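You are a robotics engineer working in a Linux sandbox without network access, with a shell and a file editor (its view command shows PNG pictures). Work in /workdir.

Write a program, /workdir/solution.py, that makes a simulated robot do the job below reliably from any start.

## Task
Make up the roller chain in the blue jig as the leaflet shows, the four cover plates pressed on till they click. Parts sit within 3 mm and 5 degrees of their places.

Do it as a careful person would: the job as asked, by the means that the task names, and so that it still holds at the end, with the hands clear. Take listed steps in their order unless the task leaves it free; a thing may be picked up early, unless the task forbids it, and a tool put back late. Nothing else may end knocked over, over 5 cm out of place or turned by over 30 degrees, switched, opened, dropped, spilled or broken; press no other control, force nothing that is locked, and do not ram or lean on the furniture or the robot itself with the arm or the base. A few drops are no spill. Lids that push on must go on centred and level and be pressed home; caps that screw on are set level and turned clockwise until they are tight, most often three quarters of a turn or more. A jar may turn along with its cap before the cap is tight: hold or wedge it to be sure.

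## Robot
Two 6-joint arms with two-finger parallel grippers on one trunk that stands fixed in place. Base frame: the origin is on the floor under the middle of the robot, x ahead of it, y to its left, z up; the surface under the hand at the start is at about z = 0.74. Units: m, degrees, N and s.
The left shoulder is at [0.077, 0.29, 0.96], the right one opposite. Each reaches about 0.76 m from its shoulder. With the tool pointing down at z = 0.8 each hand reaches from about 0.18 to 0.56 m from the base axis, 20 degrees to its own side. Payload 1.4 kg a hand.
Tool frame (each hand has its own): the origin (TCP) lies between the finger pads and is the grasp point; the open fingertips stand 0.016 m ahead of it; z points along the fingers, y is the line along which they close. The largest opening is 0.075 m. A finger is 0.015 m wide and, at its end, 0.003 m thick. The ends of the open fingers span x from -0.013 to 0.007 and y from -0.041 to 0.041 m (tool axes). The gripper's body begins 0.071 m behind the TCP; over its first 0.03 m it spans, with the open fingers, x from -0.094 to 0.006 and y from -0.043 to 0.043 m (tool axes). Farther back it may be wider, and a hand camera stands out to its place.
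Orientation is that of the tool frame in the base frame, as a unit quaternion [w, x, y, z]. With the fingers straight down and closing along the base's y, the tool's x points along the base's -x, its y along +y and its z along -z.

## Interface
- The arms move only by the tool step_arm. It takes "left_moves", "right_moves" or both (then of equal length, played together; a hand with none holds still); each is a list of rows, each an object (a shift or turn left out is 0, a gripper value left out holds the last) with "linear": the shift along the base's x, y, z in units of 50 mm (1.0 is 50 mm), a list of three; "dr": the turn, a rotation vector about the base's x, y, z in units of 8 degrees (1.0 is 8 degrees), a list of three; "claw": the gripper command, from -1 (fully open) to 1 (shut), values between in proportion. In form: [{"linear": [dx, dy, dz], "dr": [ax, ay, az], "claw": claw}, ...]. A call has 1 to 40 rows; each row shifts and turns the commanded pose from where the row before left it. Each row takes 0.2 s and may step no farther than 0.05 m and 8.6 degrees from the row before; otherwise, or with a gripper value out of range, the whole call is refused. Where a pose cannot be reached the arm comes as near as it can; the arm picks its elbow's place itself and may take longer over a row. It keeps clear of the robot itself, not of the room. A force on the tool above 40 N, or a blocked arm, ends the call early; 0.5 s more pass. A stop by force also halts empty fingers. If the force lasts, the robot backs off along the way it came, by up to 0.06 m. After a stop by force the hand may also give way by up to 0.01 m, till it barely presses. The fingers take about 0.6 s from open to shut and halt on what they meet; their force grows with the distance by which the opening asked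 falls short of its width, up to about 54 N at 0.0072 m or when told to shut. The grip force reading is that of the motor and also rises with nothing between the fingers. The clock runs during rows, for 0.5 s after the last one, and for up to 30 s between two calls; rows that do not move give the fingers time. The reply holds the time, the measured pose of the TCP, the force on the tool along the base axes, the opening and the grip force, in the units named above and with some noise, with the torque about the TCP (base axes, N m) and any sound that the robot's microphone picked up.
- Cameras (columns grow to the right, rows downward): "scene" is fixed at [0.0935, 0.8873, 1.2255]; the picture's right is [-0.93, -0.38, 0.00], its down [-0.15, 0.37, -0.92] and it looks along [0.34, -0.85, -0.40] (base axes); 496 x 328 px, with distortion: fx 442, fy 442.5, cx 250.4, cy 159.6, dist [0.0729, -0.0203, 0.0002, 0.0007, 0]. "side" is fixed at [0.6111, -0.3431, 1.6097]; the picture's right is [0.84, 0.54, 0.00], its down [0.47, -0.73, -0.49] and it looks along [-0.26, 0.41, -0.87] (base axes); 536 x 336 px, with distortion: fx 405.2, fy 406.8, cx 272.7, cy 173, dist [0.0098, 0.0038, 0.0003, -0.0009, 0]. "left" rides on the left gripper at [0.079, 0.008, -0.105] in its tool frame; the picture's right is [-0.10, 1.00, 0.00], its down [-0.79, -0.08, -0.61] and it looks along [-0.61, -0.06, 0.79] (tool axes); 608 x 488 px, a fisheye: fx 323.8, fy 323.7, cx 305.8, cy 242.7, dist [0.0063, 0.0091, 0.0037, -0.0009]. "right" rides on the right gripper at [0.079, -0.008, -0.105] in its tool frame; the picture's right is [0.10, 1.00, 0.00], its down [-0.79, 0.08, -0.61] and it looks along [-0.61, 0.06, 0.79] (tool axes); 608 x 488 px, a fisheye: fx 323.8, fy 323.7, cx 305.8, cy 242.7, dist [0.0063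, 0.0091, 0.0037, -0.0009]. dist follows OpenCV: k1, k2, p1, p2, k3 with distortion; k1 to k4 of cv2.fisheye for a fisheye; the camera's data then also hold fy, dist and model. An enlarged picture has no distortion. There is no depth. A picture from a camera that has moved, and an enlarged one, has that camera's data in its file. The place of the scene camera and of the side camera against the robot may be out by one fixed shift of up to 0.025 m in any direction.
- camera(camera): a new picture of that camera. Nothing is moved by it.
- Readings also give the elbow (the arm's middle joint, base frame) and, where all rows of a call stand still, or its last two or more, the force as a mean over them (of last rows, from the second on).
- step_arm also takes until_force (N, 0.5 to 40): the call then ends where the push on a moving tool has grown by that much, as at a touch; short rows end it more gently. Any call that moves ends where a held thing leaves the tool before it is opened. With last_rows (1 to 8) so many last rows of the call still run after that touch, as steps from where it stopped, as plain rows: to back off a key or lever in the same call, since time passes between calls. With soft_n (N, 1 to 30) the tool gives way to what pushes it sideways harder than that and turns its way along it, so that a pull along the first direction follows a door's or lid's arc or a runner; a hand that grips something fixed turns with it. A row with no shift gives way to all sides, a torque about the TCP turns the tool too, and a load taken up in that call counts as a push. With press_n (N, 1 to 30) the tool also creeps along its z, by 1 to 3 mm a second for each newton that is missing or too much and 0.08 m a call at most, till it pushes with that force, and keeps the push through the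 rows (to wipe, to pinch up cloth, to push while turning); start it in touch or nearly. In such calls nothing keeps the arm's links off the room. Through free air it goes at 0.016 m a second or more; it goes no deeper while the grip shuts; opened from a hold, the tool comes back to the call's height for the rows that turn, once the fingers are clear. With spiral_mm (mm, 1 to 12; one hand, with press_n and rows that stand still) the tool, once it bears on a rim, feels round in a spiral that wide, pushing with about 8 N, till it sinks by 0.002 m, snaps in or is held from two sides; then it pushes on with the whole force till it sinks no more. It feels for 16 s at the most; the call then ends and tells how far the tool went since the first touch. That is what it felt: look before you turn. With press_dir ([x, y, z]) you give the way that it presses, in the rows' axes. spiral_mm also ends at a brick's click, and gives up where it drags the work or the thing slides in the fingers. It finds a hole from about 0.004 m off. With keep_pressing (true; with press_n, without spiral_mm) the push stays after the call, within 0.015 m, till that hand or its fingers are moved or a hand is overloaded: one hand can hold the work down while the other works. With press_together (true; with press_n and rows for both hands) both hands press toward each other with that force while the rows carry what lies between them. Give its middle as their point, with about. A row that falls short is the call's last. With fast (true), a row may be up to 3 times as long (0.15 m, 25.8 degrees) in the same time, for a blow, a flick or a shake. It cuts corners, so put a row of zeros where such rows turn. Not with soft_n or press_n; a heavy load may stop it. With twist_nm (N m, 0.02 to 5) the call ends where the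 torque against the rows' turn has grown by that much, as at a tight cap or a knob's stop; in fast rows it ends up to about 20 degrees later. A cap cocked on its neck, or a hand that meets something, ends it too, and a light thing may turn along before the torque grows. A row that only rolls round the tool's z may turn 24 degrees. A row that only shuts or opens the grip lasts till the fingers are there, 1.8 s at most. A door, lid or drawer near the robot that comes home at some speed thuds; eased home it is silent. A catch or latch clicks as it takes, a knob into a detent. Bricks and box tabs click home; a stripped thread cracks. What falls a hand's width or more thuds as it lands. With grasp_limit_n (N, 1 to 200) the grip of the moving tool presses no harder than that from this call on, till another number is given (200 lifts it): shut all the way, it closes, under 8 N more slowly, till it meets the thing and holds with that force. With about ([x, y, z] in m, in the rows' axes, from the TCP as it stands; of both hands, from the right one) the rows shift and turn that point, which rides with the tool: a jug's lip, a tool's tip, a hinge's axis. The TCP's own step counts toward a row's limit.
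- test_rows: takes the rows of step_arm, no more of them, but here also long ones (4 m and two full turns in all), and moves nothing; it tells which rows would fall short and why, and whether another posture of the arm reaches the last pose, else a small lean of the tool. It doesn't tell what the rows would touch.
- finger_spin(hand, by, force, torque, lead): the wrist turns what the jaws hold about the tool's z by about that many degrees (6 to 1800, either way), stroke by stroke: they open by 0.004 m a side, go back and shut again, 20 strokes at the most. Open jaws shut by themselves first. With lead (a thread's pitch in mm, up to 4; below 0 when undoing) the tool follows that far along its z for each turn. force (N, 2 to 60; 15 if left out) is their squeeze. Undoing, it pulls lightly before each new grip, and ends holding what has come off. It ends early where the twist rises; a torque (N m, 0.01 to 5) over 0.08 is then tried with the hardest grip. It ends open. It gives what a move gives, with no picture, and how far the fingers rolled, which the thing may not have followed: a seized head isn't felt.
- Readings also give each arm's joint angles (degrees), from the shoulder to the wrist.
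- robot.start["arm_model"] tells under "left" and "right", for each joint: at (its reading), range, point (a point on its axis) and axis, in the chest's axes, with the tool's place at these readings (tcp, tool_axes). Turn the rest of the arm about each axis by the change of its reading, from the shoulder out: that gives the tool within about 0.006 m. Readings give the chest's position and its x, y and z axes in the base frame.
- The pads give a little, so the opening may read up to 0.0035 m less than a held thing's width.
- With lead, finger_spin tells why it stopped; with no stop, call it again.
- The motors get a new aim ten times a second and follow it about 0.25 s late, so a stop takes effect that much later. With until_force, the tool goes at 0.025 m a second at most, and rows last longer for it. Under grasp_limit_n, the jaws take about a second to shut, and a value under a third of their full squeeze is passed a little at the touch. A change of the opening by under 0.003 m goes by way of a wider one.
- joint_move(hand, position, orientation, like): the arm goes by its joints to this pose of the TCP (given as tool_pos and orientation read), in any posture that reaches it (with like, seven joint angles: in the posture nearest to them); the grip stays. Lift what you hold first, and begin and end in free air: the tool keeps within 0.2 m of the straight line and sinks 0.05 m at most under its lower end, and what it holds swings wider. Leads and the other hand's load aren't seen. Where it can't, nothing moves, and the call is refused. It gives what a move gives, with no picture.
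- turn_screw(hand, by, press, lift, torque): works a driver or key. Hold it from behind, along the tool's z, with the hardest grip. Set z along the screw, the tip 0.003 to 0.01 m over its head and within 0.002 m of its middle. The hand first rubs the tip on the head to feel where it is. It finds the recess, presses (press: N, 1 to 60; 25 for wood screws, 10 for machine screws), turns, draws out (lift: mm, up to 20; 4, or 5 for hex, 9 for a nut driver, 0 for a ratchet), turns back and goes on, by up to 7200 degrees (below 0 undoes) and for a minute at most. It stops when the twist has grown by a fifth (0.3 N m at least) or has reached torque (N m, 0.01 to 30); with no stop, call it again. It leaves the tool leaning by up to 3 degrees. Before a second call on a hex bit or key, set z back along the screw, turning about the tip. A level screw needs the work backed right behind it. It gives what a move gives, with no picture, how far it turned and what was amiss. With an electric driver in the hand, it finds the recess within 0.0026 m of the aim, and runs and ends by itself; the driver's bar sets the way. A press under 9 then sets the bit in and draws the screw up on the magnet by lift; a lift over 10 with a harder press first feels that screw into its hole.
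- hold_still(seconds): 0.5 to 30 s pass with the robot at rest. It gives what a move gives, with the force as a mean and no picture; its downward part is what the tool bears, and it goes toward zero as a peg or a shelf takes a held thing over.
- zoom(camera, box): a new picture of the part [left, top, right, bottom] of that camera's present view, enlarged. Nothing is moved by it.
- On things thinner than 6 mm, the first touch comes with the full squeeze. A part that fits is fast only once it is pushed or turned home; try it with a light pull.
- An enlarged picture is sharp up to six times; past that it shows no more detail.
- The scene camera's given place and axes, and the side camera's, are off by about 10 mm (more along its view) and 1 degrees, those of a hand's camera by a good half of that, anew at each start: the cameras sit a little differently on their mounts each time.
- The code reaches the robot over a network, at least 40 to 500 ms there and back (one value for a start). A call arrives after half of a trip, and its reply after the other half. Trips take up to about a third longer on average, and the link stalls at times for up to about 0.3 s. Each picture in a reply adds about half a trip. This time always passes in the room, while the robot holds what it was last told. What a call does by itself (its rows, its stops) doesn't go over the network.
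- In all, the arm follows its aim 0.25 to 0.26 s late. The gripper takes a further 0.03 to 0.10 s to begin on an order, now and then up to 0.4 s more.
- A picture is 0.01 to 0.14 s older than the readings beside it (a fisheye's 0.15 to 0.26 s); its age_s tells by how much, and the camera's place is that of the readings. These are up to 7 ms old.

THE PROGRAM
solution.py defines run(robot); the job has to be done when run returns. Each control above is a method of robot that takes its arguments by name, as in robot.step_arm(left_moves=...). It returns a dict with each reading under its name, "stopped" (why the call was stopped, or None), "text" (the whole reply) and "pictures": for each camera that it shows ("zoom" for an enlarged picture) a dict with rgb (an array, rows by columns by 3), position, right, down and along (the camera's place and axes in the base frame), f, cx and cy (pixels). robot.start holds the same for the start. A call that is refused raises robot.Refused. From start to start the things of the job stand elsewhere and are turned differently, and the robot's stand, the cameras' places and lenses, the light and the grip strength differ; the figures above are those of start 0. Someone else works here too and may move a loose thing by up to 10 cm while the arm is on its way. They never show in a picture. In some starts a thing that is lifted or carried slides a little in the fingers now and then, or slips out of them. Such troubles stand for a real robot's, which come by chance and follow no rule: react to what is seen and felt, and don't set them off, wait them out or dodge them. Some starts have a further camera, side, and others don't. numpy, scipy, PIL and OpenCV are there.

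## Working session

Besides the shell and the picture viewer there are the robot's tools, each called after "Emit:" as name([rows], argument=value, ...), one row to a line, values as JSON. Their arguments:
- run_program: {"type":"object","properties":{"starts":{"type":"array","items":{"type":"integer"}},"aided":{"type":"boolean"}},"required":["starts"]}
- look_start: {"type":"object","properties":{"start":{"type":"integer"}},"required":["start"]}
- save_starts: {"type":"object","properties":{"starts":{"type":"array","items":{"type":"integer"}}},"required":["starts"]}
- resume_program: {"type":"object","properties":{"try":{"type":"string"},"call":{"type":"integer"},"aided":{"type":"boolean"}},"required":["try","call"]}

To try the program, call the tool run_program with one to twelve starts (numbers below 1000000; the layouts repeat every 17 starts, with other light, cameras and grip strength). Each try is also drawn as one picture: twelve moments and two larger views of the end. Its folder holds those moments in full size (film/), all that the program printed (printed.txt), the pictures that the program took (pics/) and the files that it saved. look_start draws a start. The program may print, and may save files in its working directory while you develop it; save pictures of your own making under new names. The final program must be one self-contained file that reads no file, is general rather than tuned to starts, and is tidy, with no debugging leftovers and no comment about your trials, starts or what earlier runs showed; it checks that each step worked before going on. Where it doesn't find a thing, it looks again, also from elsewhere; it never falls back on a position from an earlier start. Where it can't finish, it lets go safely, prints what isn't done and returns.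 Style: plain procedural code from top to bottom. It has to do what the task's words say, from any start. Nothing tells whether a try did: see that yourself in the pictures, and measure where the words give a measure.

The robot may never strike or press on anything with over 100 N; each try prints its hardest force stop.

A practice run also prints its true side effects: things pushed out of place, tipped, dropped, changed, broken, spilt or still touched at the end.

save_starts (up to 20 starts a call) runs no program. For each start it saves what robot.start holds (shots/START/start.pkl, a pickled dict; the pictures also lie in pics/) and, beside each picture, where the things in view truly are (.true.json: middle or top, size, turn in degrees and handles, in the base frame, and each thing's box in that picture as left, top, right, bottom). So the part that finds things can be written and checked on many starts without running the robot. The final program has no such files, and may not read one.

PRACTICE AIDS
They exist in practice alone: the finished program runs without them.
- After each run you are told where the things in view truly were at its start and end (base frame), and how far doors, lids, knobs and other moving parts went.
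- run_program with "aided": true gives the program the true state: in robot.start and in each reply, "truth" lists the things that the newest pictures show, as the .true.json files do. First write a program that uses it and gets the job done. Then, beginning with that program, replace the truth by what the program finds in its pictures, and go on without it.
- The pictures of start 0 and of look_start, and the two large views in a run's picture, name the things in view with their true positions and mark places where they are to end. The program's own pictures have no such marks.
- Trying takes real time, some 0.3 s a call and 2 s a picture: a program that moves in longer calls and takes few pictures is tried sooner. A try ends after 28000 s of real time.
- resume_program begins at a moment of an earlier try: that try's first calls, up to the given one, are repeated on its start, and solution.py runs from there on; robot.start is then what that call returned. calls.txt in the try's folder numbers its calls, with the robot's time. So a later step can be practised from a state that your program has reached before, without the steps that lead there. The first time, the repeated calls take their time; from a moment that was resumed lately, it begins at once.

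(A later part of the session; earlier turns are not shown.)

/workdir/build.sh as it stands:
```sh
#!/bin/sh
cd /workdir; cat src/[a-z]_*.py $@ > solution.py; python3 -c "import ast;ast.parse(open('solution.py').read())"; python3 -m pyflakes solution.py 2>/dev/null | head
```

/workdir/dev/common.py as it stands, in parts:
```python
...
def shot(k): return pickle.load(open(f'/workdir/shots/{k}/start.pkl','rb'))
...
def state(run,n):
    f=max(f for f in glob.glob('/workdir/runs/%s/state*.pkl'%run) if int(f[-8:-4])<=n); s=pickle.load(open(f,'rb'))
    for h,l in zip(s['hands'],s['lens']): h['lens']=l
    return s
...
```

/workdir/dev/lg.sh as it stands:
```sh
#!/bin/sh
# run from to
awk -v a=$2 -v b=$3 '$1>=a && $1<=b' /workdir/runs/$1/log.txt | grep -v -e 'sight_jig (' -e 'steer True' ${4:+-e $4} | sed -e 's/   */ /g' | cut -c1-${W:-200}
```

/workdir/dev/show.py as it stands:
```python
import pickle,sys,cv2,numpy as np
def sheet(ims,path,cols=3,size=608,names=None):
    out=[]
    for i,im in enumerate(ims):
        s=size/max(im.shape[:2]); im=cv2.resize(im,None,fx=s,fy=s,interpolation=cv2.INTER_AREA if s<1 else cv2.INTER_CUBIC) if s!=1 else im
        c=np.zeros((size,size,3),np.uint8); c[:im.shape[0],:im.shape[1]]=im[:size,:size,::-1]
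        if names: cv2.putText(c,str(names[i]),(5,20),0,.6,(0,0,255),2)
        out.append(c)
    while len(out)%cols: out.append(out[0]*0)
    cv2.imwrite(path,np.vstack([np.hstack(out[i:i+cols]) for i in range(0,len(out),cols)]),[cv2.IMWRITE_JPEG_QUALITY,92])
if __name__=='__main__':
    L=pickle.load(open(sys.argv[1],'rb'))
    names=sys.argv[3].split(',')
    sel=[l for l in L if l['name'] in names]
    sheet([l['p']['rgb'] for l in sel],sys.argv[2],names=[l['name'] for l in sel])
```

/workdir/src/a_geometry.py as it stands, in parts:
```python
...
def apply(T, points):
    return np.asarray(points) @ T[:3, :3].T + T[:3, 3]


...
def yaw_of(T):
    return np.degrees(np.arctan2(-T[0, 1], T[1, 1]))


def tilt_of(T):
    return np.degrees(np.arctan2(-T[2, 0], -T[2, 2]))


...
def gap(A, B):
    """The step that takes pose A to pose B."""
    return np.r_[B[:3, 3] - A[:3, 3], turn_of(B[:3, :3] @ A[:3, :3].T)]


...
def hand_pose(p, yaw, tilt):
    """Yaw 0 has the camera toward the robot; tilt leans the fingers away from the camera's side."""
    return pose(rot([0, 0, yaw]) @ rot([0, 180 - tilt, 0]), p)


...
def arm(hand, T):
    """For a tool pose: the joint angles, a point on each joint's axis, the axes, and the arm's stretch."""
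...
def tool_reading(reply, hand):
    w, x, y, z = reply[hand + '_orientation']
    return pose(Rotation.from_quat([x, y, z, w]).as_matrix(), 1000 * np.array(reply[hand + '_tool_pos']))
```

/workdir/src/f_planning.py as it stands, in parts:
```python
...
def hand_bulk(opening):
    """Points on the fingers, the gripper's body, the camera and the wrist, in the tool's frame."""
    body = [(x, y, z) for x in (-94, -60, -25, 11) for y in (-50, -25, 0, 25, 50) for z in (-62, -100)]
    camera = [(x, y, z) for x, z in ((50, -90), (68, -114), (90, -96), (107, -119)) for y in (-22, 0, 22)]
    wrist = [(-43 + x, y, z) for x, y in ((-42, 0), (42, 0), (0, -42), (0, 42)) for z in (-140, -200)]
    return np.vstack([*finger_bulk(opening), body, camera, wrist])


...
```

View /workdir/runs/019_start9/film.png

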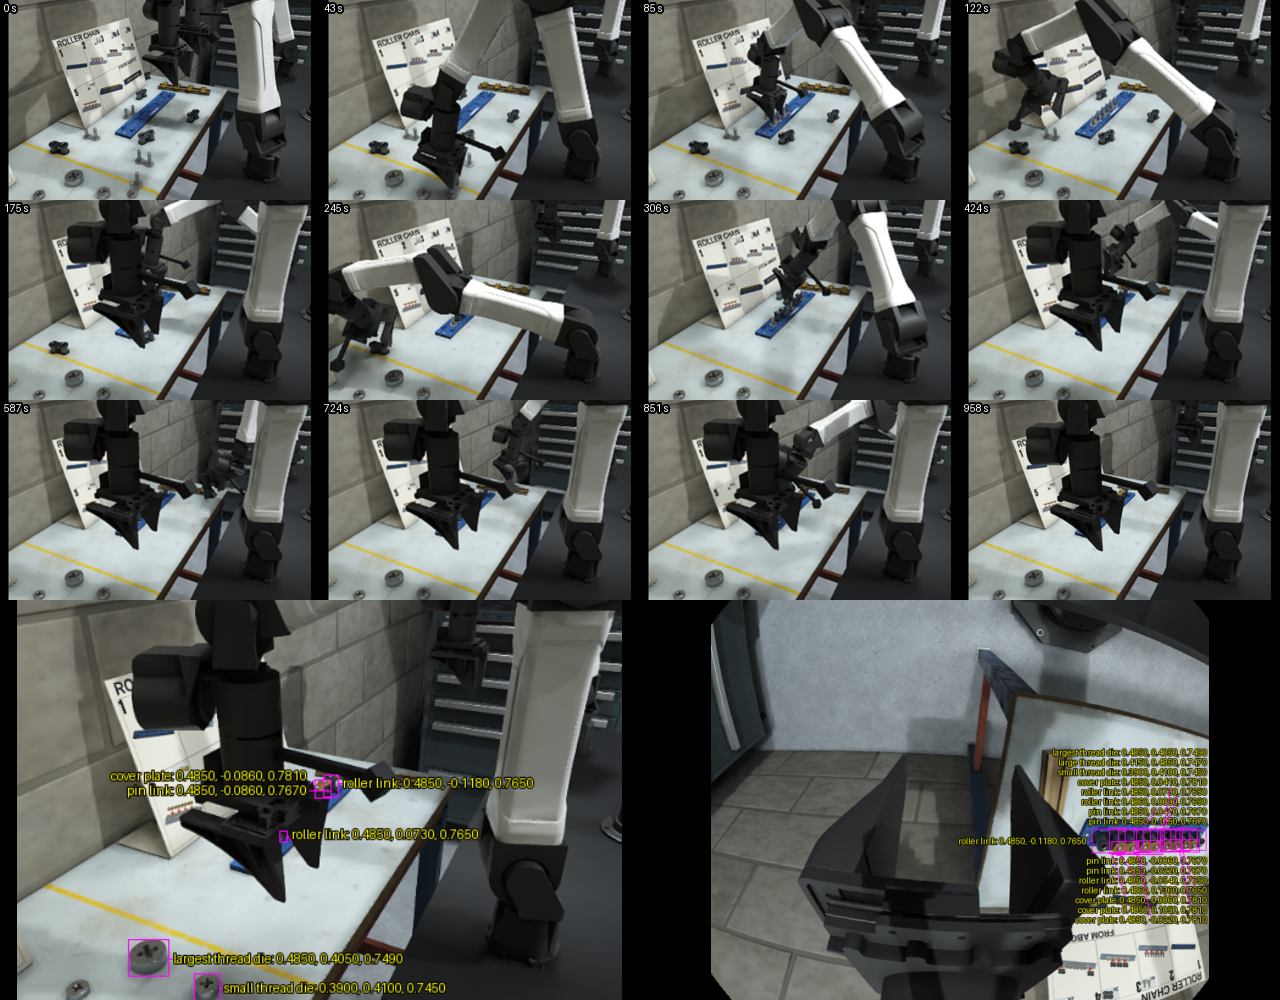

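```bash
cd /workdir; export OMP_NUM_THREADS=1; ls runs/019_start9 | grep -v -e '^o0' -e '^state' ; sed -n 283,298p runs/019_start9/calls.txt | cut -c1-200; grep '^ 310.*!!' runs/019_start9/log.txt | cut -c150-700; cat > dev/t1.py <<'EOF'
exec(open('/workdir/dev/common.py').read())
for n in (293,297,310,323,336,380,398,426,438,470,502,513):
    s=state('019_start9',n); h=s['hands'][1]; j,p,a,st=arm('right',h['reading'])
    print(n,h['reading'][:3,3],'yaw %.0f tilt %.0f'%(yaw_of(h['reading']),tilt_of(h['reading'])),'j',j.round(),'elbow',p[2].round(),'knuckle',p[3].round(),'wrist',p[4].round())
print(shot(0)['arm_model']['right'])
EOF
python3 dev/t1.py
```

```text
calls.txt
film
film.png
log.txt
pics
printed.txt
solution.py
283 432.2 s step_arm
284 432.4 s camera
285 436.4 s step_arm
286 437.4 s step_arm
287 437.7 s zoom
288 440.1 s step_arm
289 441.0 s step_arm
290 442.0 s step_arm
291 449.0 s step_arm
292 450.4 s step_arm
293 451.4 s step_arm
294 452.4 s step_arm
295 456.9 s step_arm
296 457.1 s camera
297 460.3 s step_arm
298 461.6 s step_arm
 out of reach, approached as far as the arm can: row 1 (row 1: the arm would meet the robot's body; short by 0.022 m and 0.0 degrees)", 'stops so far: 2, the hardest at 43 N'] F [0.3, -0.4, 0.2] w 0.0332
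293 [323.10 -86.20 798.80] yaw 4 tilt 53 j [ 53.00  16.00 151.00 -29.00 -36.00  35.00] elbow [ 117.00 -225.00 1213.00] knuckle [ 186.00 -136.00  988.00] wrist [216.00 -96.00 933.00]
297 [323.90 -85.90 800.20] yaw 4 tilt 53 j [ 53.00  16.00 151.00 -29.00 -37.00  35.00] elbow [ 116.00 -226.00 1214.00] knuckle [ 186.00 -135.00  989.00] wrist [216.00 -96.00 934.00]
310 [ 316.70 -131.50  784.10] yaw -2 tilt 51 j [ 50.00  17.00 153.00 -23.00 -40.00  37.00] elbow [ 121.00 -227.00 1213.00] knuckle [ 189.00 -146.00  984.00] wrist [ 216.00 -114.00  922.00]
323 [ 316.60 -165.70  776.60] yaw -9 tilt 51 j [ 47.00  18.00 153.00 -21.00 -44.00  39.00] elbow [ 129.00 -226.00 1211.00] knuckle [ 195.00 -155.00  978.00] wrist [ 220.00 -128.00  914.00]
336 [ 314.90 -188.80  774.50] yaw -13 tilt 51 j [ 45.00  19.00 154.00 -18.00 -47.00  40.00] elbow [ 133.00 -226.00 1210.00] knuckle [ 199.00 -160.00  976.00] wrist [ 221.00 -137.00  909.00]
380 [ 307.40 -209.80  769.40] yaw -14 tilt 50 j [ 44.00  19.00 155.00 -17.00 -48.00  40.00] elbow [ 137.00 -226.00 1209.00] knuckle [ 199.00 -167.00  972.00] wrist [ 220.00 -147.00  904.00]
398 [ 307.40 -209.60  769.20] yaw -14 tilt 50 j [ 44.00  19.00 155.00 -17.00 -48.00  40.00] elbow [ 137.00 -226.00 1209.00] knuckle [ 199.00 -167.00  972.00] wrist [ 220.00 -148.00  904.00]
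426 [ 306.90 -210.10  768.90] yaw -15 tilt 50 j [ 44.00  19.00 155.00 -16.00 -48.00  41.00] elbow [ 137.00 -226.00 1209.00] knuckle [ 199.00 -167.00  972.00] wrist [ 220.00 -148.00  903.00]
438 [ 306.50 -210.40  768.80] yaw -15 tilt 50 j [ 44.00  19.00 155.00 -16.00 -48.00  41.00] elbow [ 137.00 -226.00 1209.00] knuckle [ 199.00 -167.00  972.00] wrist [ 219.00 -148.00  903.00]
470 [ 306.50 -210.20  768.80] yaw -15 tilt 50 j [ 44.00  19.00 155.00 -17.00 -48.00  41.00] elbow [ 137.00 -226.00 1209.00] knuckle [ 199.00 -167.00  972.00] wrist [ 219.00 -148.00  903.00]
502 [ 307.30 -210.10  769.10] yaw -15 tilt 50 j [ 44.00  19.00 155.00 -17.00 -48.00  41.00] elbow [ 138.00 -226.00 1209.00] knuckle [ 199.00 -167.00  972.00] wrist [ 220.00 -148.00  903.00]
513 [ 307.30 -210.10  769.10] yaw -15 tilt 50 j [ 44.00  19.00 155.00 -17.00 -48.00  41.00] elbow [ 138.00 -226.00 1209.00] knuckle [ 199.00 -167.00  972.00] wrist [ 220.00 -148.00  903.00]
{'at': [29.95, 13.69, 0.0, 94.05, 72.1, 90.1, 29.74], 'range': [[-148.0, 173.0], [-88.0, 118.0], [0.0, 0.0], [2.0, 175.0], [-88.0, 88.0], [2.0, 178.0], [-118.0, 118.0]], 'point': [[0.06, -0.3, -0.0409], [0.0773, -0.29, 0.0], [0.0773, -0.29, 0.0], [0.1315, -0.2588, 0.2565], [0.3495, -0.1332, 0.239], [0.3839, -0.1134, 0.1651], [0.3498, -0.1331, 0.1297]], 'axis': [[0.0, 0.0, 1.0], [-0.4992, 0.8665, 0.0], [0.0, 0.0, 0.0], [-0.4992, 0.8665, 0.0], [-0.4992, 0.8665, 0.0], [-0.8665, -0.4992, -0.0028], [0.0033, -0.0002, -1.0]], 'slides': [False, False, False, False, False, False, False], 'tcp': [0.3063, -0.1333, -0.0015], 'tool_axes': [[-1.0, -0.0036, -0.0033], [-0.0036, 1.0, -0.0002], [0.0033, -0.0002, -1.0]]}
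```

```bash
cd /workdir; cat > dev/probe.py <<'EOF'

def run(robot):
    here = tool_reading(robot.start, 'right')
    first = True
    for tilt, z, y, yaw in product((-20, 10, 35, 55), (770, 830, 890), (-380, -250, -100, 30), (0,)):
        path = [here] + [hand_pose([x, y, z], yaw, tilt) for x in range(420, 170, -10)]
        rows = [{'linear': (s[:3] / 50).tolist(), 'dr': (s[3:] / 8).tolist()} for s in (gap(a, b) for a, b in zip(path, path[1:]))]
        r = robot.test_rows(right_moves=rows)
        if first:
            print({k: v for k, v in r.items() if k != 'pictures'}); first = False
        m = re.search(r"rows? (\d+)[^;]*?robot's body", r['text'])
        open('probe.txt', 'a').write('%s %s\n' % ((tilt, z, y, yaw), r['text'].replace('\n', ' | ')))
EOF
./build.sh dev/probe.py
```

```text
(no output)
```

Emit:
resume_program(try="019_start9", call=1)

```text
start 9: the program ran to its end; ended at 15 s after 48 calls; force stops 0; side effects: none; picture: runs/020_start9/film.png
truly, at the start (base frame, m): pin link middle [0.359, 0.265, 0.76], turned 3.0 degrees; pin link middle [0.571, 0.236, 0.76], turned -170.0 degrees; pin link middle [0.331, 0.362, 0.76], turned 99.0 degrees; pin link middle [0.537, 0.064, 0.76], turned -110.0 degrees; roller link middle [0.608, 0.333, 0.754], turned -164.0 degrees; roller link middle [0.319, -0.017, 0.754], turned -104.0 degrees; roller link middle [0.405, 0.172, 0.754], turned 60.0 degrees; roller link middle [0.575, -0.087, 0.754], turned -101.0 degrees; roller link middle [0.656, -0.269, 0.754], turned -103.0 degrees; cover plate middle [0.357, -0.245, 0.757], turned -79.0 degrees; cover plate middle [0.414, -0.236, 0.757], turned -84.0 degrees; cover plate middle [0.471, -0.227, 0.757], turned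 -80.0 degrees; cover plate middle [0.528, -0.218, 0.757], turned -78.0 degrees; cover plate rest middle [0.443, -0.231, 0.747], turned 9.0 degrees; small thread die middle [0.39, 0.41, 0.745], turned -102.0 degrees; leaflet middle [0.679, 0.0, 0.887], turned -90.0 degrees
truly, at the end (base frame, m): pin link middle [0.359, 0.265, 0.76], turned 3.0 degrees; pin link middle [0.571, 0.236, 0.76], turned -170.0 degrees; pin link middle [0.331, 0.362, 0.76], turned 99.0 degrees; pin link middle [0.537, 0.064, 0.76], turned -110.0 degrees; roller link middle [0.608, 0.333, 0.754], turned -164.0 degrees; roller link middle [0.319, -0.017, 0.754], turned -104.0 degrees; roller link middle [0.405, 0.172, 0.754], turned 60.0 degrees; roller link middle [0.575, -0.087, 0.754], turned -101.0 degrees; roller link middle [0.656, -0.269, 0.754], turned -103.0 degrees; cover plate middle [0.357, -0.245, 0.757], turned -79.0 degrees; cover plate middle [0.414, -0.236, 0.757], turned -84.0 degrees; cover plate middle [0.471, -0.227, 0.757], turned -80.0 degrees; cover plate middle [0.528, -0.218, 0.757], turned -78.0 degrees; cover plate rest middle [0.443, -0.231, 0.747], turned 9.0 degrees; small thread die middle [0.39, 0.41, 0.745], turned -102.0 degrees; leaflet middle [0.679, 0.0, 0.887], turned -90.0 degrees
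{'stopped': None, 'text': 'every row is in reach', 'every row is in reach': ''}
```

```bash
cd /workdir; export OMP_NUM_THREADS=1; grep -m2 body runs/020_start9/probe.txt | cut -c1-500; cat > dev/t1.py <<'EOF'
exec(open('/workdir/dev/common.py').read())
for l in open('runs/020_start9/probe.txt'):
    key=eval(l[:l.index(')')+1]); m=re.search(r"rows? (\d+)[^;|]*?robot's body",l)
    m2=re.search(r"rows? (\d+)([^;|]*)",l)
    if m:
        x=420-10*(int(m.group(1))-1); T=hand_pose([x,key[2],key[1]],key[3],key[0]); P=apply(T,hand_bulk(75.)); q=P[P[:,0].argmin()]; j,p,_,_=arm('right',T)
        print(key,x,'nearest',q.round(),'wrist',p[4].round(),'r %.0f'%norm(p[4][:2]))
    else: print(key,'-',m2 and m2.group(0)[:90])
EOF
python3 dev/t1.py
```

```text
(10, 770, -380, 0) right hand would fall short: row 17, 18, 19, 20, 21, 22, 23, 24, 25 (row 17: the arm would meet the robot's body; short by 0.012 m and 0.0 degrees; no clear posture reaches the last pose from here; it does with the tool turned by [0.0, 15.0, 0.0] degrees about the base axes)
(10, 770, -250, 0) right hand would fall short: row 17, 18, 19, 20, 21, 22, 23, 24, 25 (row 17: the arm would meet the robot's body; short by 0.012 m and 0.0 degrees; no clear posture reaches the last pose from here; it does with the tool turned by [-21.0, 21.0, -4.0] degrees about the base axes)
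(-20, 770, -380, 0) - None
(-20, 770, -250, 0) - None
(-20, 770, -100, 0) - None
(-20, 770, 30, 0) - row 1, 2, 3, 4, 5, 6, 10, 11, 12, 13, 14, 15, 16, 17, 18, 19, 20, 21, 22, 23, 24, 25 (row 
(-20, 830, -380, 0) - None
(-20, 830, -250, 0) - None
(-20, 830, -100, 0) - row 1 (row 1: joint 4 at its end (1 is at the shoulder)
(-20, 830, 30, 0) - row 1, 2, 3, 4, 5, 6, 7, 8, 9, 10, 11, 12, 13, 14, 15, 16, 17, 18, 19, 20, 21, 22, 23, 24,
(-20, 890, -380, 0) - row 1, 2 (row 1: joint 4 at its end (1 is at the shoulder)
(-20, 890, -250, 0) - row 1, 2 (row 1: joint 4 at its end (1 is at the shoulder)
(-20, 890, -100, 0) - row 1, 2, 3, 4, 5 (row 1: joint 4 at its end (1 is at the shoulder)
(-20, 890, 30, 0) - row 1, 2, 3, 4, 5, 6, 7, 8, 9, 10, 11, 12, 13, 14, 15, 16, 17, 18, 19, 20, 21, 22, 23, 24,
(10, 770, -380, 0) 260 nearest [ 134.00 -402.00  869.00] wrist [ 274.00 -380.00  942.00] r 468
(10, 770, -250, 0) 260 nearest [ 134.00 -272.00  869.00] wrist [ 274.00 -250.00  942.00] r 371
(10, 770, -100, 0) 260 nearest [ 134.00 -122.00  869.00] wrist [ 274.00 -100.00  942.00] r 292
(10, 770, 30, 0) - row 1, 2, 3, 4, 5, 6, 7, 8, 9, 10, 11, 12, 13, 14, 15, 16, 17, 18, 19, 20, 21, 22, 23, 24,
(10, 830, -380, 0) - None
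(10, 830, -250, 0) 230 nearest [ 104.00 -272.00  929.00] wrist [ 244.00 -250.00 1002.00] r 349
(10, 830, -100, 0) - None
(10, 830, 30, 0) - row 1, 2, 3, 4, 5, 6, 7, 8, 9, 10, 11, 12, 13, 14, 15, 16, 17, 18, 19, 20, 21, 22, 23, 24,
(10, 890, -380, 0) - None
(10, 890, -250, 0) 220 nearest [  94.00 -272.00  989.00] wrist [ 234.00 -250.00 1062.00] r 342
(10, 890, -100, 0) - None
(10, 890, 30, 0) - row 1, 2, 3, 4, 5, 6, 7, 8, 9, 10, 11, 12, 13, 14, 15, 16, 17, 18, 19, 20, 21, 22, 23, 24,
(35, 770, -380, 0) 310 nearest [ 154.00 -402.00  806.00] wrist [ 250.00 -380.00  931.00] r 455
(35, 770, -250, 0) 310 nearest [ 154.00 -272.00  806.00] wrist [ 250.00 -250.00  931.00] r 354
(35, 770, -100, 0) 310 nearest [ 154.00 -122.00  806.00] wrist [ 250.00 -100.00  931.00] r 269
(35, 770, 30, 0) - row 1, 2, 3, 4, 5, 6, 7, 8, 9, 10, 11, 12, 13, 14, 15, 16, 17, 18, 19, 20, 21, 22, 23, 24,
(35, 830, -380, 0) 240 nearest [  84.00 -402.00  866.00] wrist [ 180.00 -380.00  991.00] r 420
(35, 830, -250, 0) 250 nearest [  94.00 -272.00  866.00] wrist [ 190.00 -250.00  991.00] r 314
(35, 830, -100, 0) 190 nearest [  34.00 -122.00  866.00] wrist [ 130.00 -100.00  991.00] r 164
(35, 830, 30, 0) - row 1, 2, 3, 4, 5, 6, 7, 8, 9, 10, 11, 12, 13, 14, 15, 16, 17, 18, 19, 20, 21, 22, 23, 24,
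(35, 890, -380, 0) - None
(35, 890, -250, 0) 260 nearest [ 104.00 -272.00  926.00] wrist [ 200.00 -250.00 1051.00] r 320
(35, 890, -100, 0) - None
(35, 890, 30, 0) - row 1, 2, 3, 4, 5, 6, 7, 8, 9, 10, 11, 12, 13, 14, 15, 16, 17, 18, 19, 20, 21, 22, 23, 24,
(55, 770, -380, 0) - row 13, 14, 15, 16, 17, 18, 19, 20, 21, 22, 23, 24, 25 (row 13: joint 3 at its end (1 is a
(55, 770, -250, 0) - row 11, 12, 13, 14, 15, 16, 17, 18, 19, 20, 21, 22, 23, 24, 25 (row 11: joint 3 at its end
(55, 770, -100, 0) 290 nearest [ 127.00 -100.00  886.00] wrist [ 179.00 -100.00  901.00] r 205
(55, 770, 30, 0) - row 1, 2, 3, 4, 5, 6, 7, 8, 9, 10, 11, 12, 13, 14, 15, 16, 17, 18, 19, 20, 21, 22, 23, 24,
(55, 830, -380, 0) 320 nearest [ 157.00 -380.00  946.00] wrist [ 209.00 -380.00  961.00] r 433
(55, 830, -250, 0) 320 nearest [ 157.00 -250.00  946.00] wrist [ 209.00 -250.00  961.00] r 326
(55, 830, -100, 0) 320 nearest [ 157.00 -100.00  946.00] wrist [ 209.00 -100.00  961.00] r 231
(55, 830, 30, 0) - row 1, 2, 3, 4, 5, 6, 7, 8, 9, 10, 11, 12, 13, 14, 15, 16, 17, 18, 19, 20, 21, 22, 23, 24,
(55, 890, -380, 0) 250 nearest [  87.00 -380.00 1006.00] wrist [ 139.00 -380.00 1021.00] r 404
(55, 890, -250, 0) 250 nearest [  87.00 -250.00 1006.00] wrist [ 139.00 -250.00 1021.00] r 286
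(55, 890, -100, 0) - None
(55, 890, 30, 0) - row 1, 2, 3, 4, 5, 6, 7, 8, 9, 10, 11, 12, 13, 14, 15, 16, 17 (row 1: the arm would meet t
```

```bash
cd /workdir; W=200 dev/lg.sh 019_start11 338 440 | grep -v -e update_map -e find_fallen | tail -62
```

```text
 339 472.7 <sight_held in jig (-1.0 95.3 48.4|-0.3 0.2 -0.1) hold (1.2 0.6 16.0|-44.6) 0.81 0.68
 344 480.1 <move touch miss [-2.4 -1.5 -3.9 -0.2 0.8 0.3] F [1.3, 1.5, 0.8]
 345 480.1 <sight_held in jig (3.6 97.2 43.6|0.3 -0.9 -0.3) hold (1.2 0.6 16.0|-44.4) 0.84 0.68
 350 487.6 <move touch miss [-0.8 -1.3 -5.8 -0.4 0.3 0.0] F [-1.4, -2.1, 0.0]
 351 487.6 <sight_held in jig (1.7 96.5 45.4|0.3 -0.3 -0.1) hold (1.0 0.5 16.2|-44.4) 0.82 0.67
 354 492.2 <steer False miss [ 0.5 1.0 1.6 0.2 -0.2 -0.0]
 355 492.2 <sight_held in jig (-1.1 94.8 46.5|-0.1 0.1 0.3) hold (1.2 0.6 16.0|-44.4) 0.83 0.68
 357 496.1 <move touch miss [-2.3 -0.4 -4.6 -0.2 0.5 0.1] F [-4.8, -6.6, 0.8]
 358 496.1 <sight_held in jig (2.6 96.7 44.8|0.3 -0.5 -0.1) hold (1.1 0.5 16.1|-44.4) 0.84 0.67
 361 501.6 <move touch miss [-1.8 -1.5 -5.0 -0.6 0.7 0.1] F [-8.8, -12.7, 1.7]
 362 501.6 <sight_held in jig (2.9 97.6 45.0|0.6 -0.9 -0.0) hold (0.8 0.6 16.4|-44.2) 0.84 0.65
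 365 506.0 <steer False miss [ 1.1 1.2 2.5 0.1 -0.2 -0.0]
 366 506.0 <sight_held in jig (-2.3 94.9 45.3|-0.2 0.3 0.1) hold (1.1 0.5 16.2|-44.3) 0.83 0.67
 372 513.6 <steer False miss [ 0.8 0.7 1.4 0.2 -0.2 -0.1]
 373 515.7 <move touch miss [-0.5 -1.6 -5.3 -0.5 0.3 0.0] F [0.0, -0.2, 0.8]
 374 515.7 <sight_held in jig (0.4 98.3 45.4|0.5 -0.3 0.1) hold (1.0 0.5 16.2|-44.2) 0.84 0.67
 377 521.5 <move touch miss [-1.3 -1.2 -5.2 -0.6 0.6 0.0] F [-5.0, -7.3, 1.8]
 378 521.5 <sight_held in jig (1.1 97.5 45.0|0.7 -0.6 0.0) hold (0.9 0.5 16.3|-44.2) 0.83 0.67
 380 525.8 check_seated 
 381 525.8 <check_seated False (0.0 96.0 40.4|0.0 0.0 0.1) 0.64 0.12
 381 525.8 press right 4.5
 385 533.7 <move touch miss [-2.4 -0.7 -9.1 -0.1 0.9 0.2] F [0.1, -2.2, 1.2]
 387 537.4 <press False
 387 537.4 check_seated 
 388 537.4 <check_seated False (0.0 96.0 40.4|0.0 0.0 0.1) 0.30 0.16
 388 537.4 <put_in False
 389 549.9 take left cover plate (0.0 96.0 40.4|0.0 0.0 0.1) tilt 15 width 26
 391 552.9 <take False width 47.4
 391 552.9 seek cover plate [ -0.7 102.4]
 394 558.2 <refit True (-3.1 95.5 41.3|1.5 33.1 179.7) 0.36 0.33 0.90 0.90
 394 558.2 survey 
 410 607.3 <sight_jig None 0.00 0.00 0.00 0.00
 420 632.2 <refit False (-1.7 -291.7 -1.2|-22.9 -37.3 106.7) 0.29 0.28 0.29 0.29
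 421 632.2 <refit False (-66.0 -295.6 0.8|-17.9 -39.1 103.7) 0.31 0.31 0.31 0.30
 425 646.1 <sight_jig None 0.89 0.89 0.89 0.89
 426 646.1 <refit False (29.6 -250.7 -0.5|-22.7 32.6 79.0) 0.29 0.30 0.31 0.30
 430 657.4 <sight_jig None 0.00 0.00 0.00 0.00
 431 664.4 take left cover plate (-3.4 97.1 41.9|0.2 32.9 -178.6) tilt 25 width 58
 433 667.2 <take False width 68.3
 433 667.2 survey 
```

```bash
cd /workdir; cat > dev/acc.py <<'EOF'
import sys,glob,re
rows={}
for d in sorted(glob.glob('/workdir/runs/%s_*'%sys.argv[1])):
    L=open(d+'/log.txt').read().split('\n'); y=None
    for l in L:
        if m:=re.search(r' take (\w+) (\w+) .*tilt (-?\d+)',l): hand,kind,tilt=m.groups()
        if m:=re.search(r' put_in (-?\d+)',l): y=int(m.group(1)); n=0; last=None
        if y is not None:
            if 'move touch' in l: n+=1
            if m:=re.search(r'sight_held in jig \((\S+) (\S+) (\S+)\|',l): last=list(map(float,m.groups()))
            if 'check_seated' in l or '<put_in' in l:
                if last: rows.setdefault(kind,[]).append((n,'%s%s%s y%d n%d%s (%.1f %.1f %.1f)'%(d.split('start')[1],hand[0].upper(),tilt,y,n,'' if 'check_seated' in l else 'F',last[0],last[1]-y,last[2]),last[0],last[1]-y,last[2],'check_seated' in l))
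                y=None
import numpy as np
for k,v in rows.items():
    a=np.array([r[2:5] for r in v if r[5]]); print(k,len(v),'pecks',np.bincount([r[0] for r in v]),'mean',a.mean(0).round(2),'sd',a.std(0).round(2),'z',np.percentile(a[:,2],[0,25,50,75,90,100]).round(1))
    print('   ','; '.join(r[1] for r in v if r[0]>2))
EOF
python3 dev/acc.py 019;  W=200 dev/lg.sh 019_start1 225 296 | grep -v -e update_map -e find_fallen | tail -45
```

```text
pin 49 pecks [ 0 34  4  3  3  1  1  0  1  0  1  0  1] mean [0.16 0.08 6.47] sd [0.43 0.46 0.76] z [5.  6.  6.4 6.7 7.8 8.2]
    1L25 y-32 n3 (0.1 -0.2 6.4); 1L35 y-96 n8 (-0.3 0.5 6.5); 13R40 y-96 n3 (0.8 -0.4 7.2); 21L10 y32 n4 (0.6 -0.3 6.6); 21L30 y-32 n10 (0.9 -0.4 8.0); 21L45 y-96 n3 (0.3 -0.3 7.8); 23L45 y-96 n12F (-0.5 0.5 9.0); 23L35 y-32 n6 (-0.6 -0.2 6.6); 7L30 y96 n5 (-0.4 -0.7 5.7); 7L45 y32 n4 (-1.0 0.2 5.7); 7R45 y-96 n4 (0.1 0.4 6.9)
roller 63 pecks [ 0 46  7  1  1  2  0  0  1  0  0  0  5] mean [-0.13  0.16 39.58] sd [0.64 0.49 1.87] z [32.4 38.6 39.8 41.  41.6 42.5]
    1L40 y64 n12F (-0.3 1.0 50.0); 1R45 y-64 n12F (1.8 0.5 50.9); 1R45 y-64 n12F (0.4 -0.2 48.3); 1R45 y-64 n12 (0.8 0.3 41.8); 23R40 y-64 n4 (0.5 0.3 40.4); 5R40 y-64 n8 (-0.1 -0.4 40.7); 8R35 y-64 n5 (-0.8 -0.9 41.4); 8L45 y0 n5 (-0.7 -0.2 41.2); 8L25 y128 n3 (-0.4 0.0 39.8); 9L40 y0 n12 (-0.4 1.0 42.5)
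cover 48 pecks [ 0 40  5  2  0  0  0  0  0  0  0  0  1] mean [ 1.14  0.31 42.02] sd [0.63 0.56 1.27] z [39.3 41.1 41.8 42.8 43.8 45. ]
    11R45 y96 n12 (1.1 1.5 45.0); 36R45 y32 n3 (1.4 1.3 43.7); 5L10 y96 n3 (0.4 -0.6 39.9)
 229 302.6 <refit True (70.7 0.2 0.1|0.2 -0.4 107.7) 0.83 0.83
 232 305.1 <refit True (70.6 0.5 0.3|0.2 -0.4 108.1) 0.78 0.78
 233 307.1 <take True width 56.5
 233 307.1 put_in 64
 235 312.1 <sight_held in jig (-9.1 74.4 52.8|-0.9 -1.6 -179.8) hold (17.7 0.3 29.6|-40.0) 0.82 0.74
 238 315.1 <sight_held in jig (-0.7 64.6 46.8|-0.1 -0.2 -179.5) hold (17.7 0.3 29.6|-40.1) 0.83 0.25
 244 323.0 <move touch miss [ 0.4 0.4 -3.9 0.1 0.4 0.1] F [-2.3, 0.8, 0.9]
 248 328.5 <move touch miss [-0.8 -0.6 -4.6 0.4 0.4 0.0] F [-1.6, 0.4, 1.2]
 250 329.8 <sight_held in jig (-0.7 64.7 47.8|-0.0 0.1 -179.8) hold (17.6 0.3 29.6|-39.9) 0.81 0.70
 254 335.5 <move touch miss [ 0.3 -0.1 -3.9 0.1 0.3 -0.0] F [-1.2, -0.8, 2.4]
 258 340.8 <move touch miss [-2.5 0.5 -6.0 0.5 0.8 -0.0] F [0.2, -0.4, 0.5]
 260 342.1 <sight_held in jig (-0.1 64.5 48.6|0.1 0.1 -179.6) hold (17.7 0.3 29.6|-40.1) 0.82 0.37
 261 345.2 <move touch miss [ 1.8 0.8 -3.5 0.3 0.3 0.2] F [-4.2, 2.8, 0.8]
 262 345.2 <sight_held in jig (-0.7 63.7 44.2|0.3 0.3 179.9) hold (17.7 0.3 29.6|-40.1) 0.81 0.36
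 266 351.1 <move touch miss [-3.6 0.3 -7.1 0.4 1.2 0.1] F [2.0, -1.0, 2.1]
 268 352.3 <sight_held in jig (-0.5 66.5 47.4|-0.3 -0.2 -179.3) hold (17.7 0.3 29.5|-40.1) 0.82 0.26
 274 360.2 <move touch miss [-2.9 0.2 -6.1 0.4 1.2 -0.1] F [-0.4, -0.2, 0.3]
 278 365.4 <move touch miss [-0.7 0.3 -5.4 0.2 0.3 -0.0] F [-1.3, 0.5, 2.0]
 281 368.7 <steer False miss [ 0.5 -1.1 1.8 0.1 -0.1 -0.1]
 282 368.7 <sight_held in jig (-0.2 63.9 47.4|0.1 -0.0 -179.8) hold (17.7 0.3 29.6|-40.1) 0.82 0.34
 284 372.5 <move touch miss [-1.1 1.1 -6.4 0.2 0.6 0.1] F [-1.1, -0.2, 0.8]
 286 375.9 <move touch miss [-0.3 0.2 -6.1 0.2 0.4 0.1] F [-1.6, 0.2, 0.2]
 288 377.2 <sight_held in jig (-0.3 65.0 50.0|-0.1 -0.1 -179.8) hold (17.7 0.3 29.6|-40.1) 0.81 0.29
 291 381.9 <move touch miss [ 0.2 -0.5 -4.5 0.2 0.2 -0.0] F [-2.7, 0.4, 2.9]
 295 387.2 <move touch miss [-3.4 1.6 -6.1 0.3 1.2 -0.0] F [-1.2, -0.1, 0.6]
 295 387.2 <put_in False
 295 387.2 put_down (70.6 0.5 0.3|0.2 -0.4 108.1)
```

```bash
cd /workdir; cat dev/v.py | head -30; python3 dev/v.py 019_start1 500 3 o235 o238 o250 o260 o268 o288 && echo ok
```

```text
import sys,cv2,glob
sys.path.insert(0,'/workdir/dev')
from show import sheet
d=sys.argv[1]; size=int(sys.argv[2]); cols=int(sys.argv[3]); fs=[]
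for a in sys.argv[4:]:
    fs+= [f'/workdir/runs/{d}/o{int(a[1:]):04d}.jpg'] if a[0]=='o' else sorted(glob.glob(f'/workdir/runs/{d}/pics/{int(a):03d}_*.png')) if a.isdigit() else sorted(glob.glob(f'/workdir/runs/{d}/{a}'))
sheet([cv2.imread(f)[...,::-1] for f in fs],'/workdir/dev/a.jpg',cols=cols,size=size,names=[f.split('/')[-1] for f in fs])
ok
```

View /workdir/dev/a.jpg

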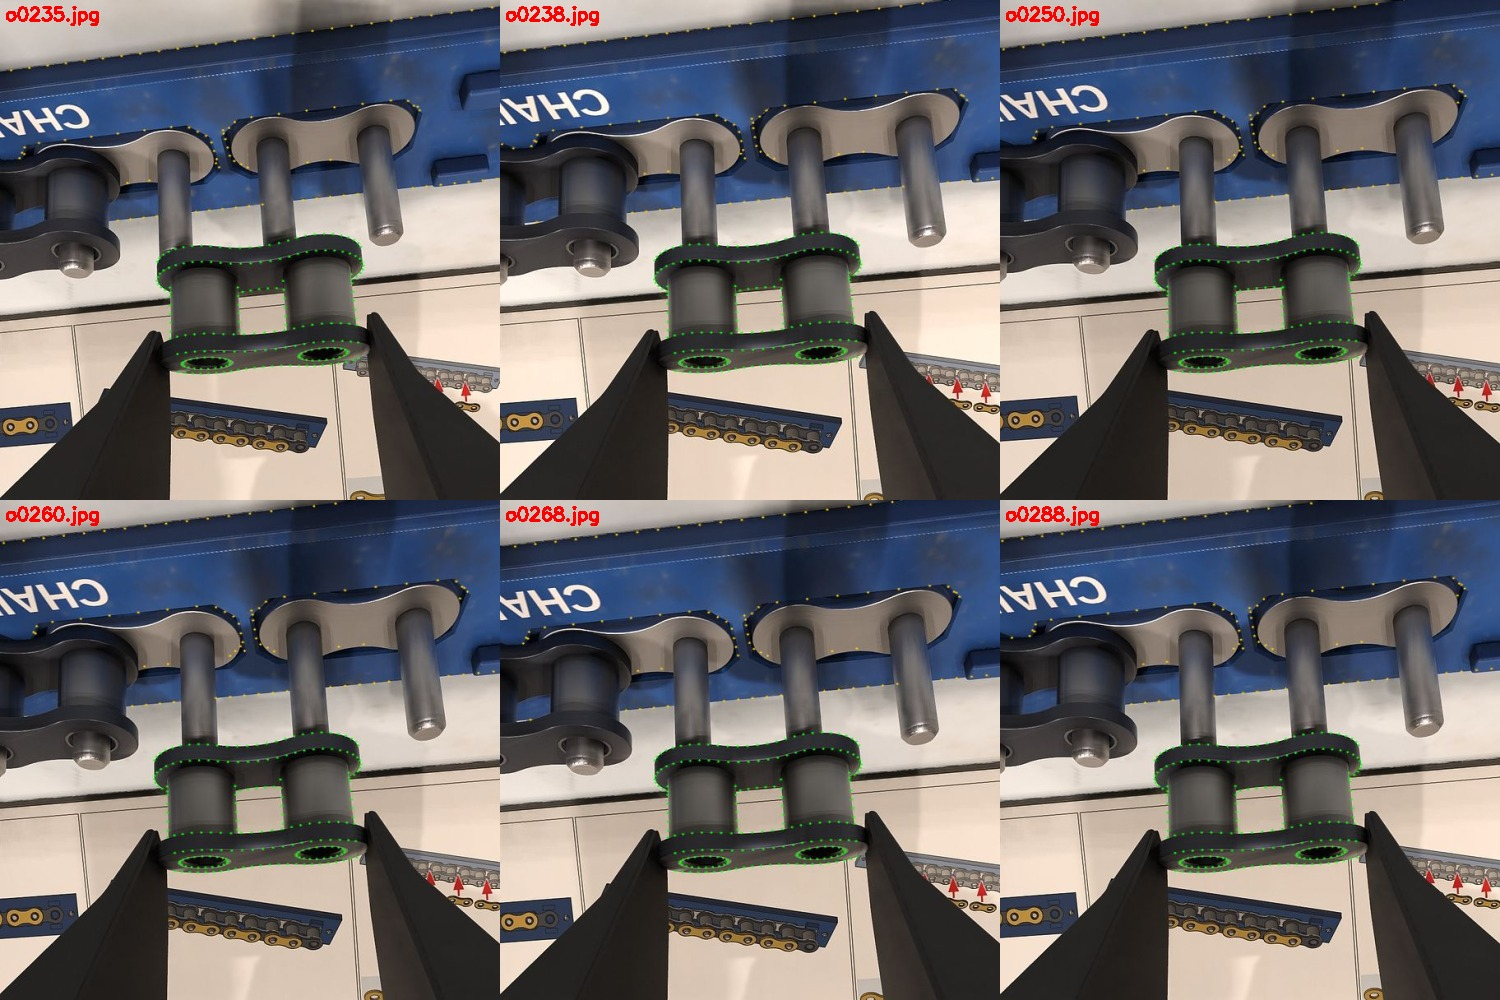

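```bash
cd /workdir; ls dev | tr '\n' ' '; ls -t dev/*.py | head -20 | tr '\n' ' '; grep -l "state" dev/*.py; grep -h -B3 -A1 "<press" runs/019_start8/log.txt runs/019_start21/log.txt | grep -e touch -e '!!' | cut -c1-160
```

```text
a.jpg acc.py an1.py an10.py an11.py an12.py an13.py an14.py an2.py an3.py an4.py an5.py an6.py an7.py an8.py an9.py b.jpg common.py dbg.py det.pkl e1.py e10.py e2.py e3.py e4.py e5.py e6.py e7.py e8.py e9.py ed.py geo.py j14.jpg j17.jpg j2.jpg j6.jpg jigbest.pkl jigcases.pkl jigpos.py lg.sh lib0.py m_left.jpg m_right.jpg m_scene.jpg m_side.jpg mont.py o1.txt o2.txt out.txt partviews.pkl plan1.py probe.py show.py sight.pkl sm.py t.py t1.py t2.py t3.py v.py v0.py why.py z_jigend2.png z_pin.png z_plate.png z_roller2.png dev/acc.py dev/t1.py dev/probe.py dev/why.py dev/plan1.py dev/dbg.py dev/common.py dev/an14.py dev/an13.py dev/ed.py dev/an12.py dev/an11.py dev/sm.py dev/t.py dev/e10.py dev/e9.py dev/e8.py dev/e7.py dev/v.py dev/an9.py dev/an11.py
dev/an14.py
dev/common.py
dev/dbg.py
 468  803.7    <move touch miss [-1.3  0.0 -9.7  0.1  0.3 -0.0] F [-3.2, 1.2, 0.6]
 475  818.5    <move touch miss [ -0.7  -0.0 -12.5   0.2   0.6  -0.1] F [-2.7, 0.4, 3.2]
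 482  833.6    !! {} None ['heard: snap'] F [-6.5, 3.5, 4.9] w 0.0
 482  833.6    <move touch miss [ -0.8   0.7 -16.3  -0.1   0.6   0.1] F [-6.5, 3.5, 4.9]
 490  849.6    <move touch miss [-3.4  2.4 -9.8  0.4  1.0 -0.1] F [3.0, -2.0, 2.2]
 497  864.8    !! {} None ['heard: snap'] F [-2.6, 1.5, 2.4] w 0.0001
 497  864.8    <move touch miss [ -2.4   2.1 -11.6   0.3   1.2   0.4] F [-2.6, 1.5, 2.4]
 505  886.1    <move touch miss [-5.1 -3.1 -9.0 -0.8  1.4  0.1] F [0.7, 0.5, 1.4]
 512  900.9    <move touch miss [ -5.1  -2.9 -13.1  -0.7   1.5   0.1] F [-0.6, -1.0, 1.4]
 520  917.6    <move touch miss [ -6.9  -4.2 -17.5  -1.0   1.7  -0.1] F [-4.4, -2.3, 2.6]
 528  935.1    !! {} None ['heard: snap'] F [-1.2, -0.7, 3.5] w 0.0
 528  935.1    <move touch miss [ -9.2  -5.1 -22.3  -1.2   2.3   0.1] F [-1.2, -0.7, 3.5]
 535  950.5    <move touch miss [-3.2 -1.0 -8.6 -0.0  0.8  0.1] F [-1.2, -0.2, 2.4]
 542  964.9    !! {} None ['heard: snap'] F [3.9, 1.8, 0.5] w 0.0001
 542  964.9    <move touch miss [ -4.0  -3.2 -12.0  -0.4   1.0  -0.3] F [3.9, 1.8, 0.5]
 427  584.8    <move touch miss [-1.0  1.3 -7.7 -0.0  0.1  0.2] F [0.2, 0.2, 3.0]
 434  596.8    !! {} None ['heard: snap'] F [-4.1, 1.0, 4.4] w 0.0
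 434  596.8    <move touch miss [ -0.7   1.0 -10.9   0.3   0.4   0.1] F [-4.1, 1.0, 4.4]
 441  609.1    <move touch miss [ 0.8 -0.8 -8.1 -0.0  0.0 -0.1] F [-7.4, 4.5, 3.0]
 453  626.8    !! {} None ['heard: snap'] F [-0.3, -0.3, 5.5] w 0.0
 453  626.8    <move touch miss [  0.4   0.5 -10.7   0.4   0.3   0.2] F [-0.3, -0.3, 5.5]
 461  645.5    !! {} None ['heard: snap'] F [0.2, -0.3, 1.9] w 0.0001
 461  645.5    <move touch miss [-0.9  0.5 -6.9 -0.2  0.1 -0.1] F [0.2, -0.3, 1.9]
 470  659.8    <move touch miss [-0.8 -1.4 -7.9 -0.2  0.4 -0.0] F [1.1, 1.1, 3.5]
 478  672.9    <move touch miss [ -3.6  -1.9 -11.4  -0.4   0.9   0.1] F [-4.4, -2.2, 2.8]
 487  687.8    !! {} None ['heard: snap'] F [-2.6, -1.3, 5.2] w 0.0
 487  687.8    <move touch miss [ -2.8  -0.9 -15.3  -0.4   0.8   0.0] F [-2.6, -1.3, 5.2]
```

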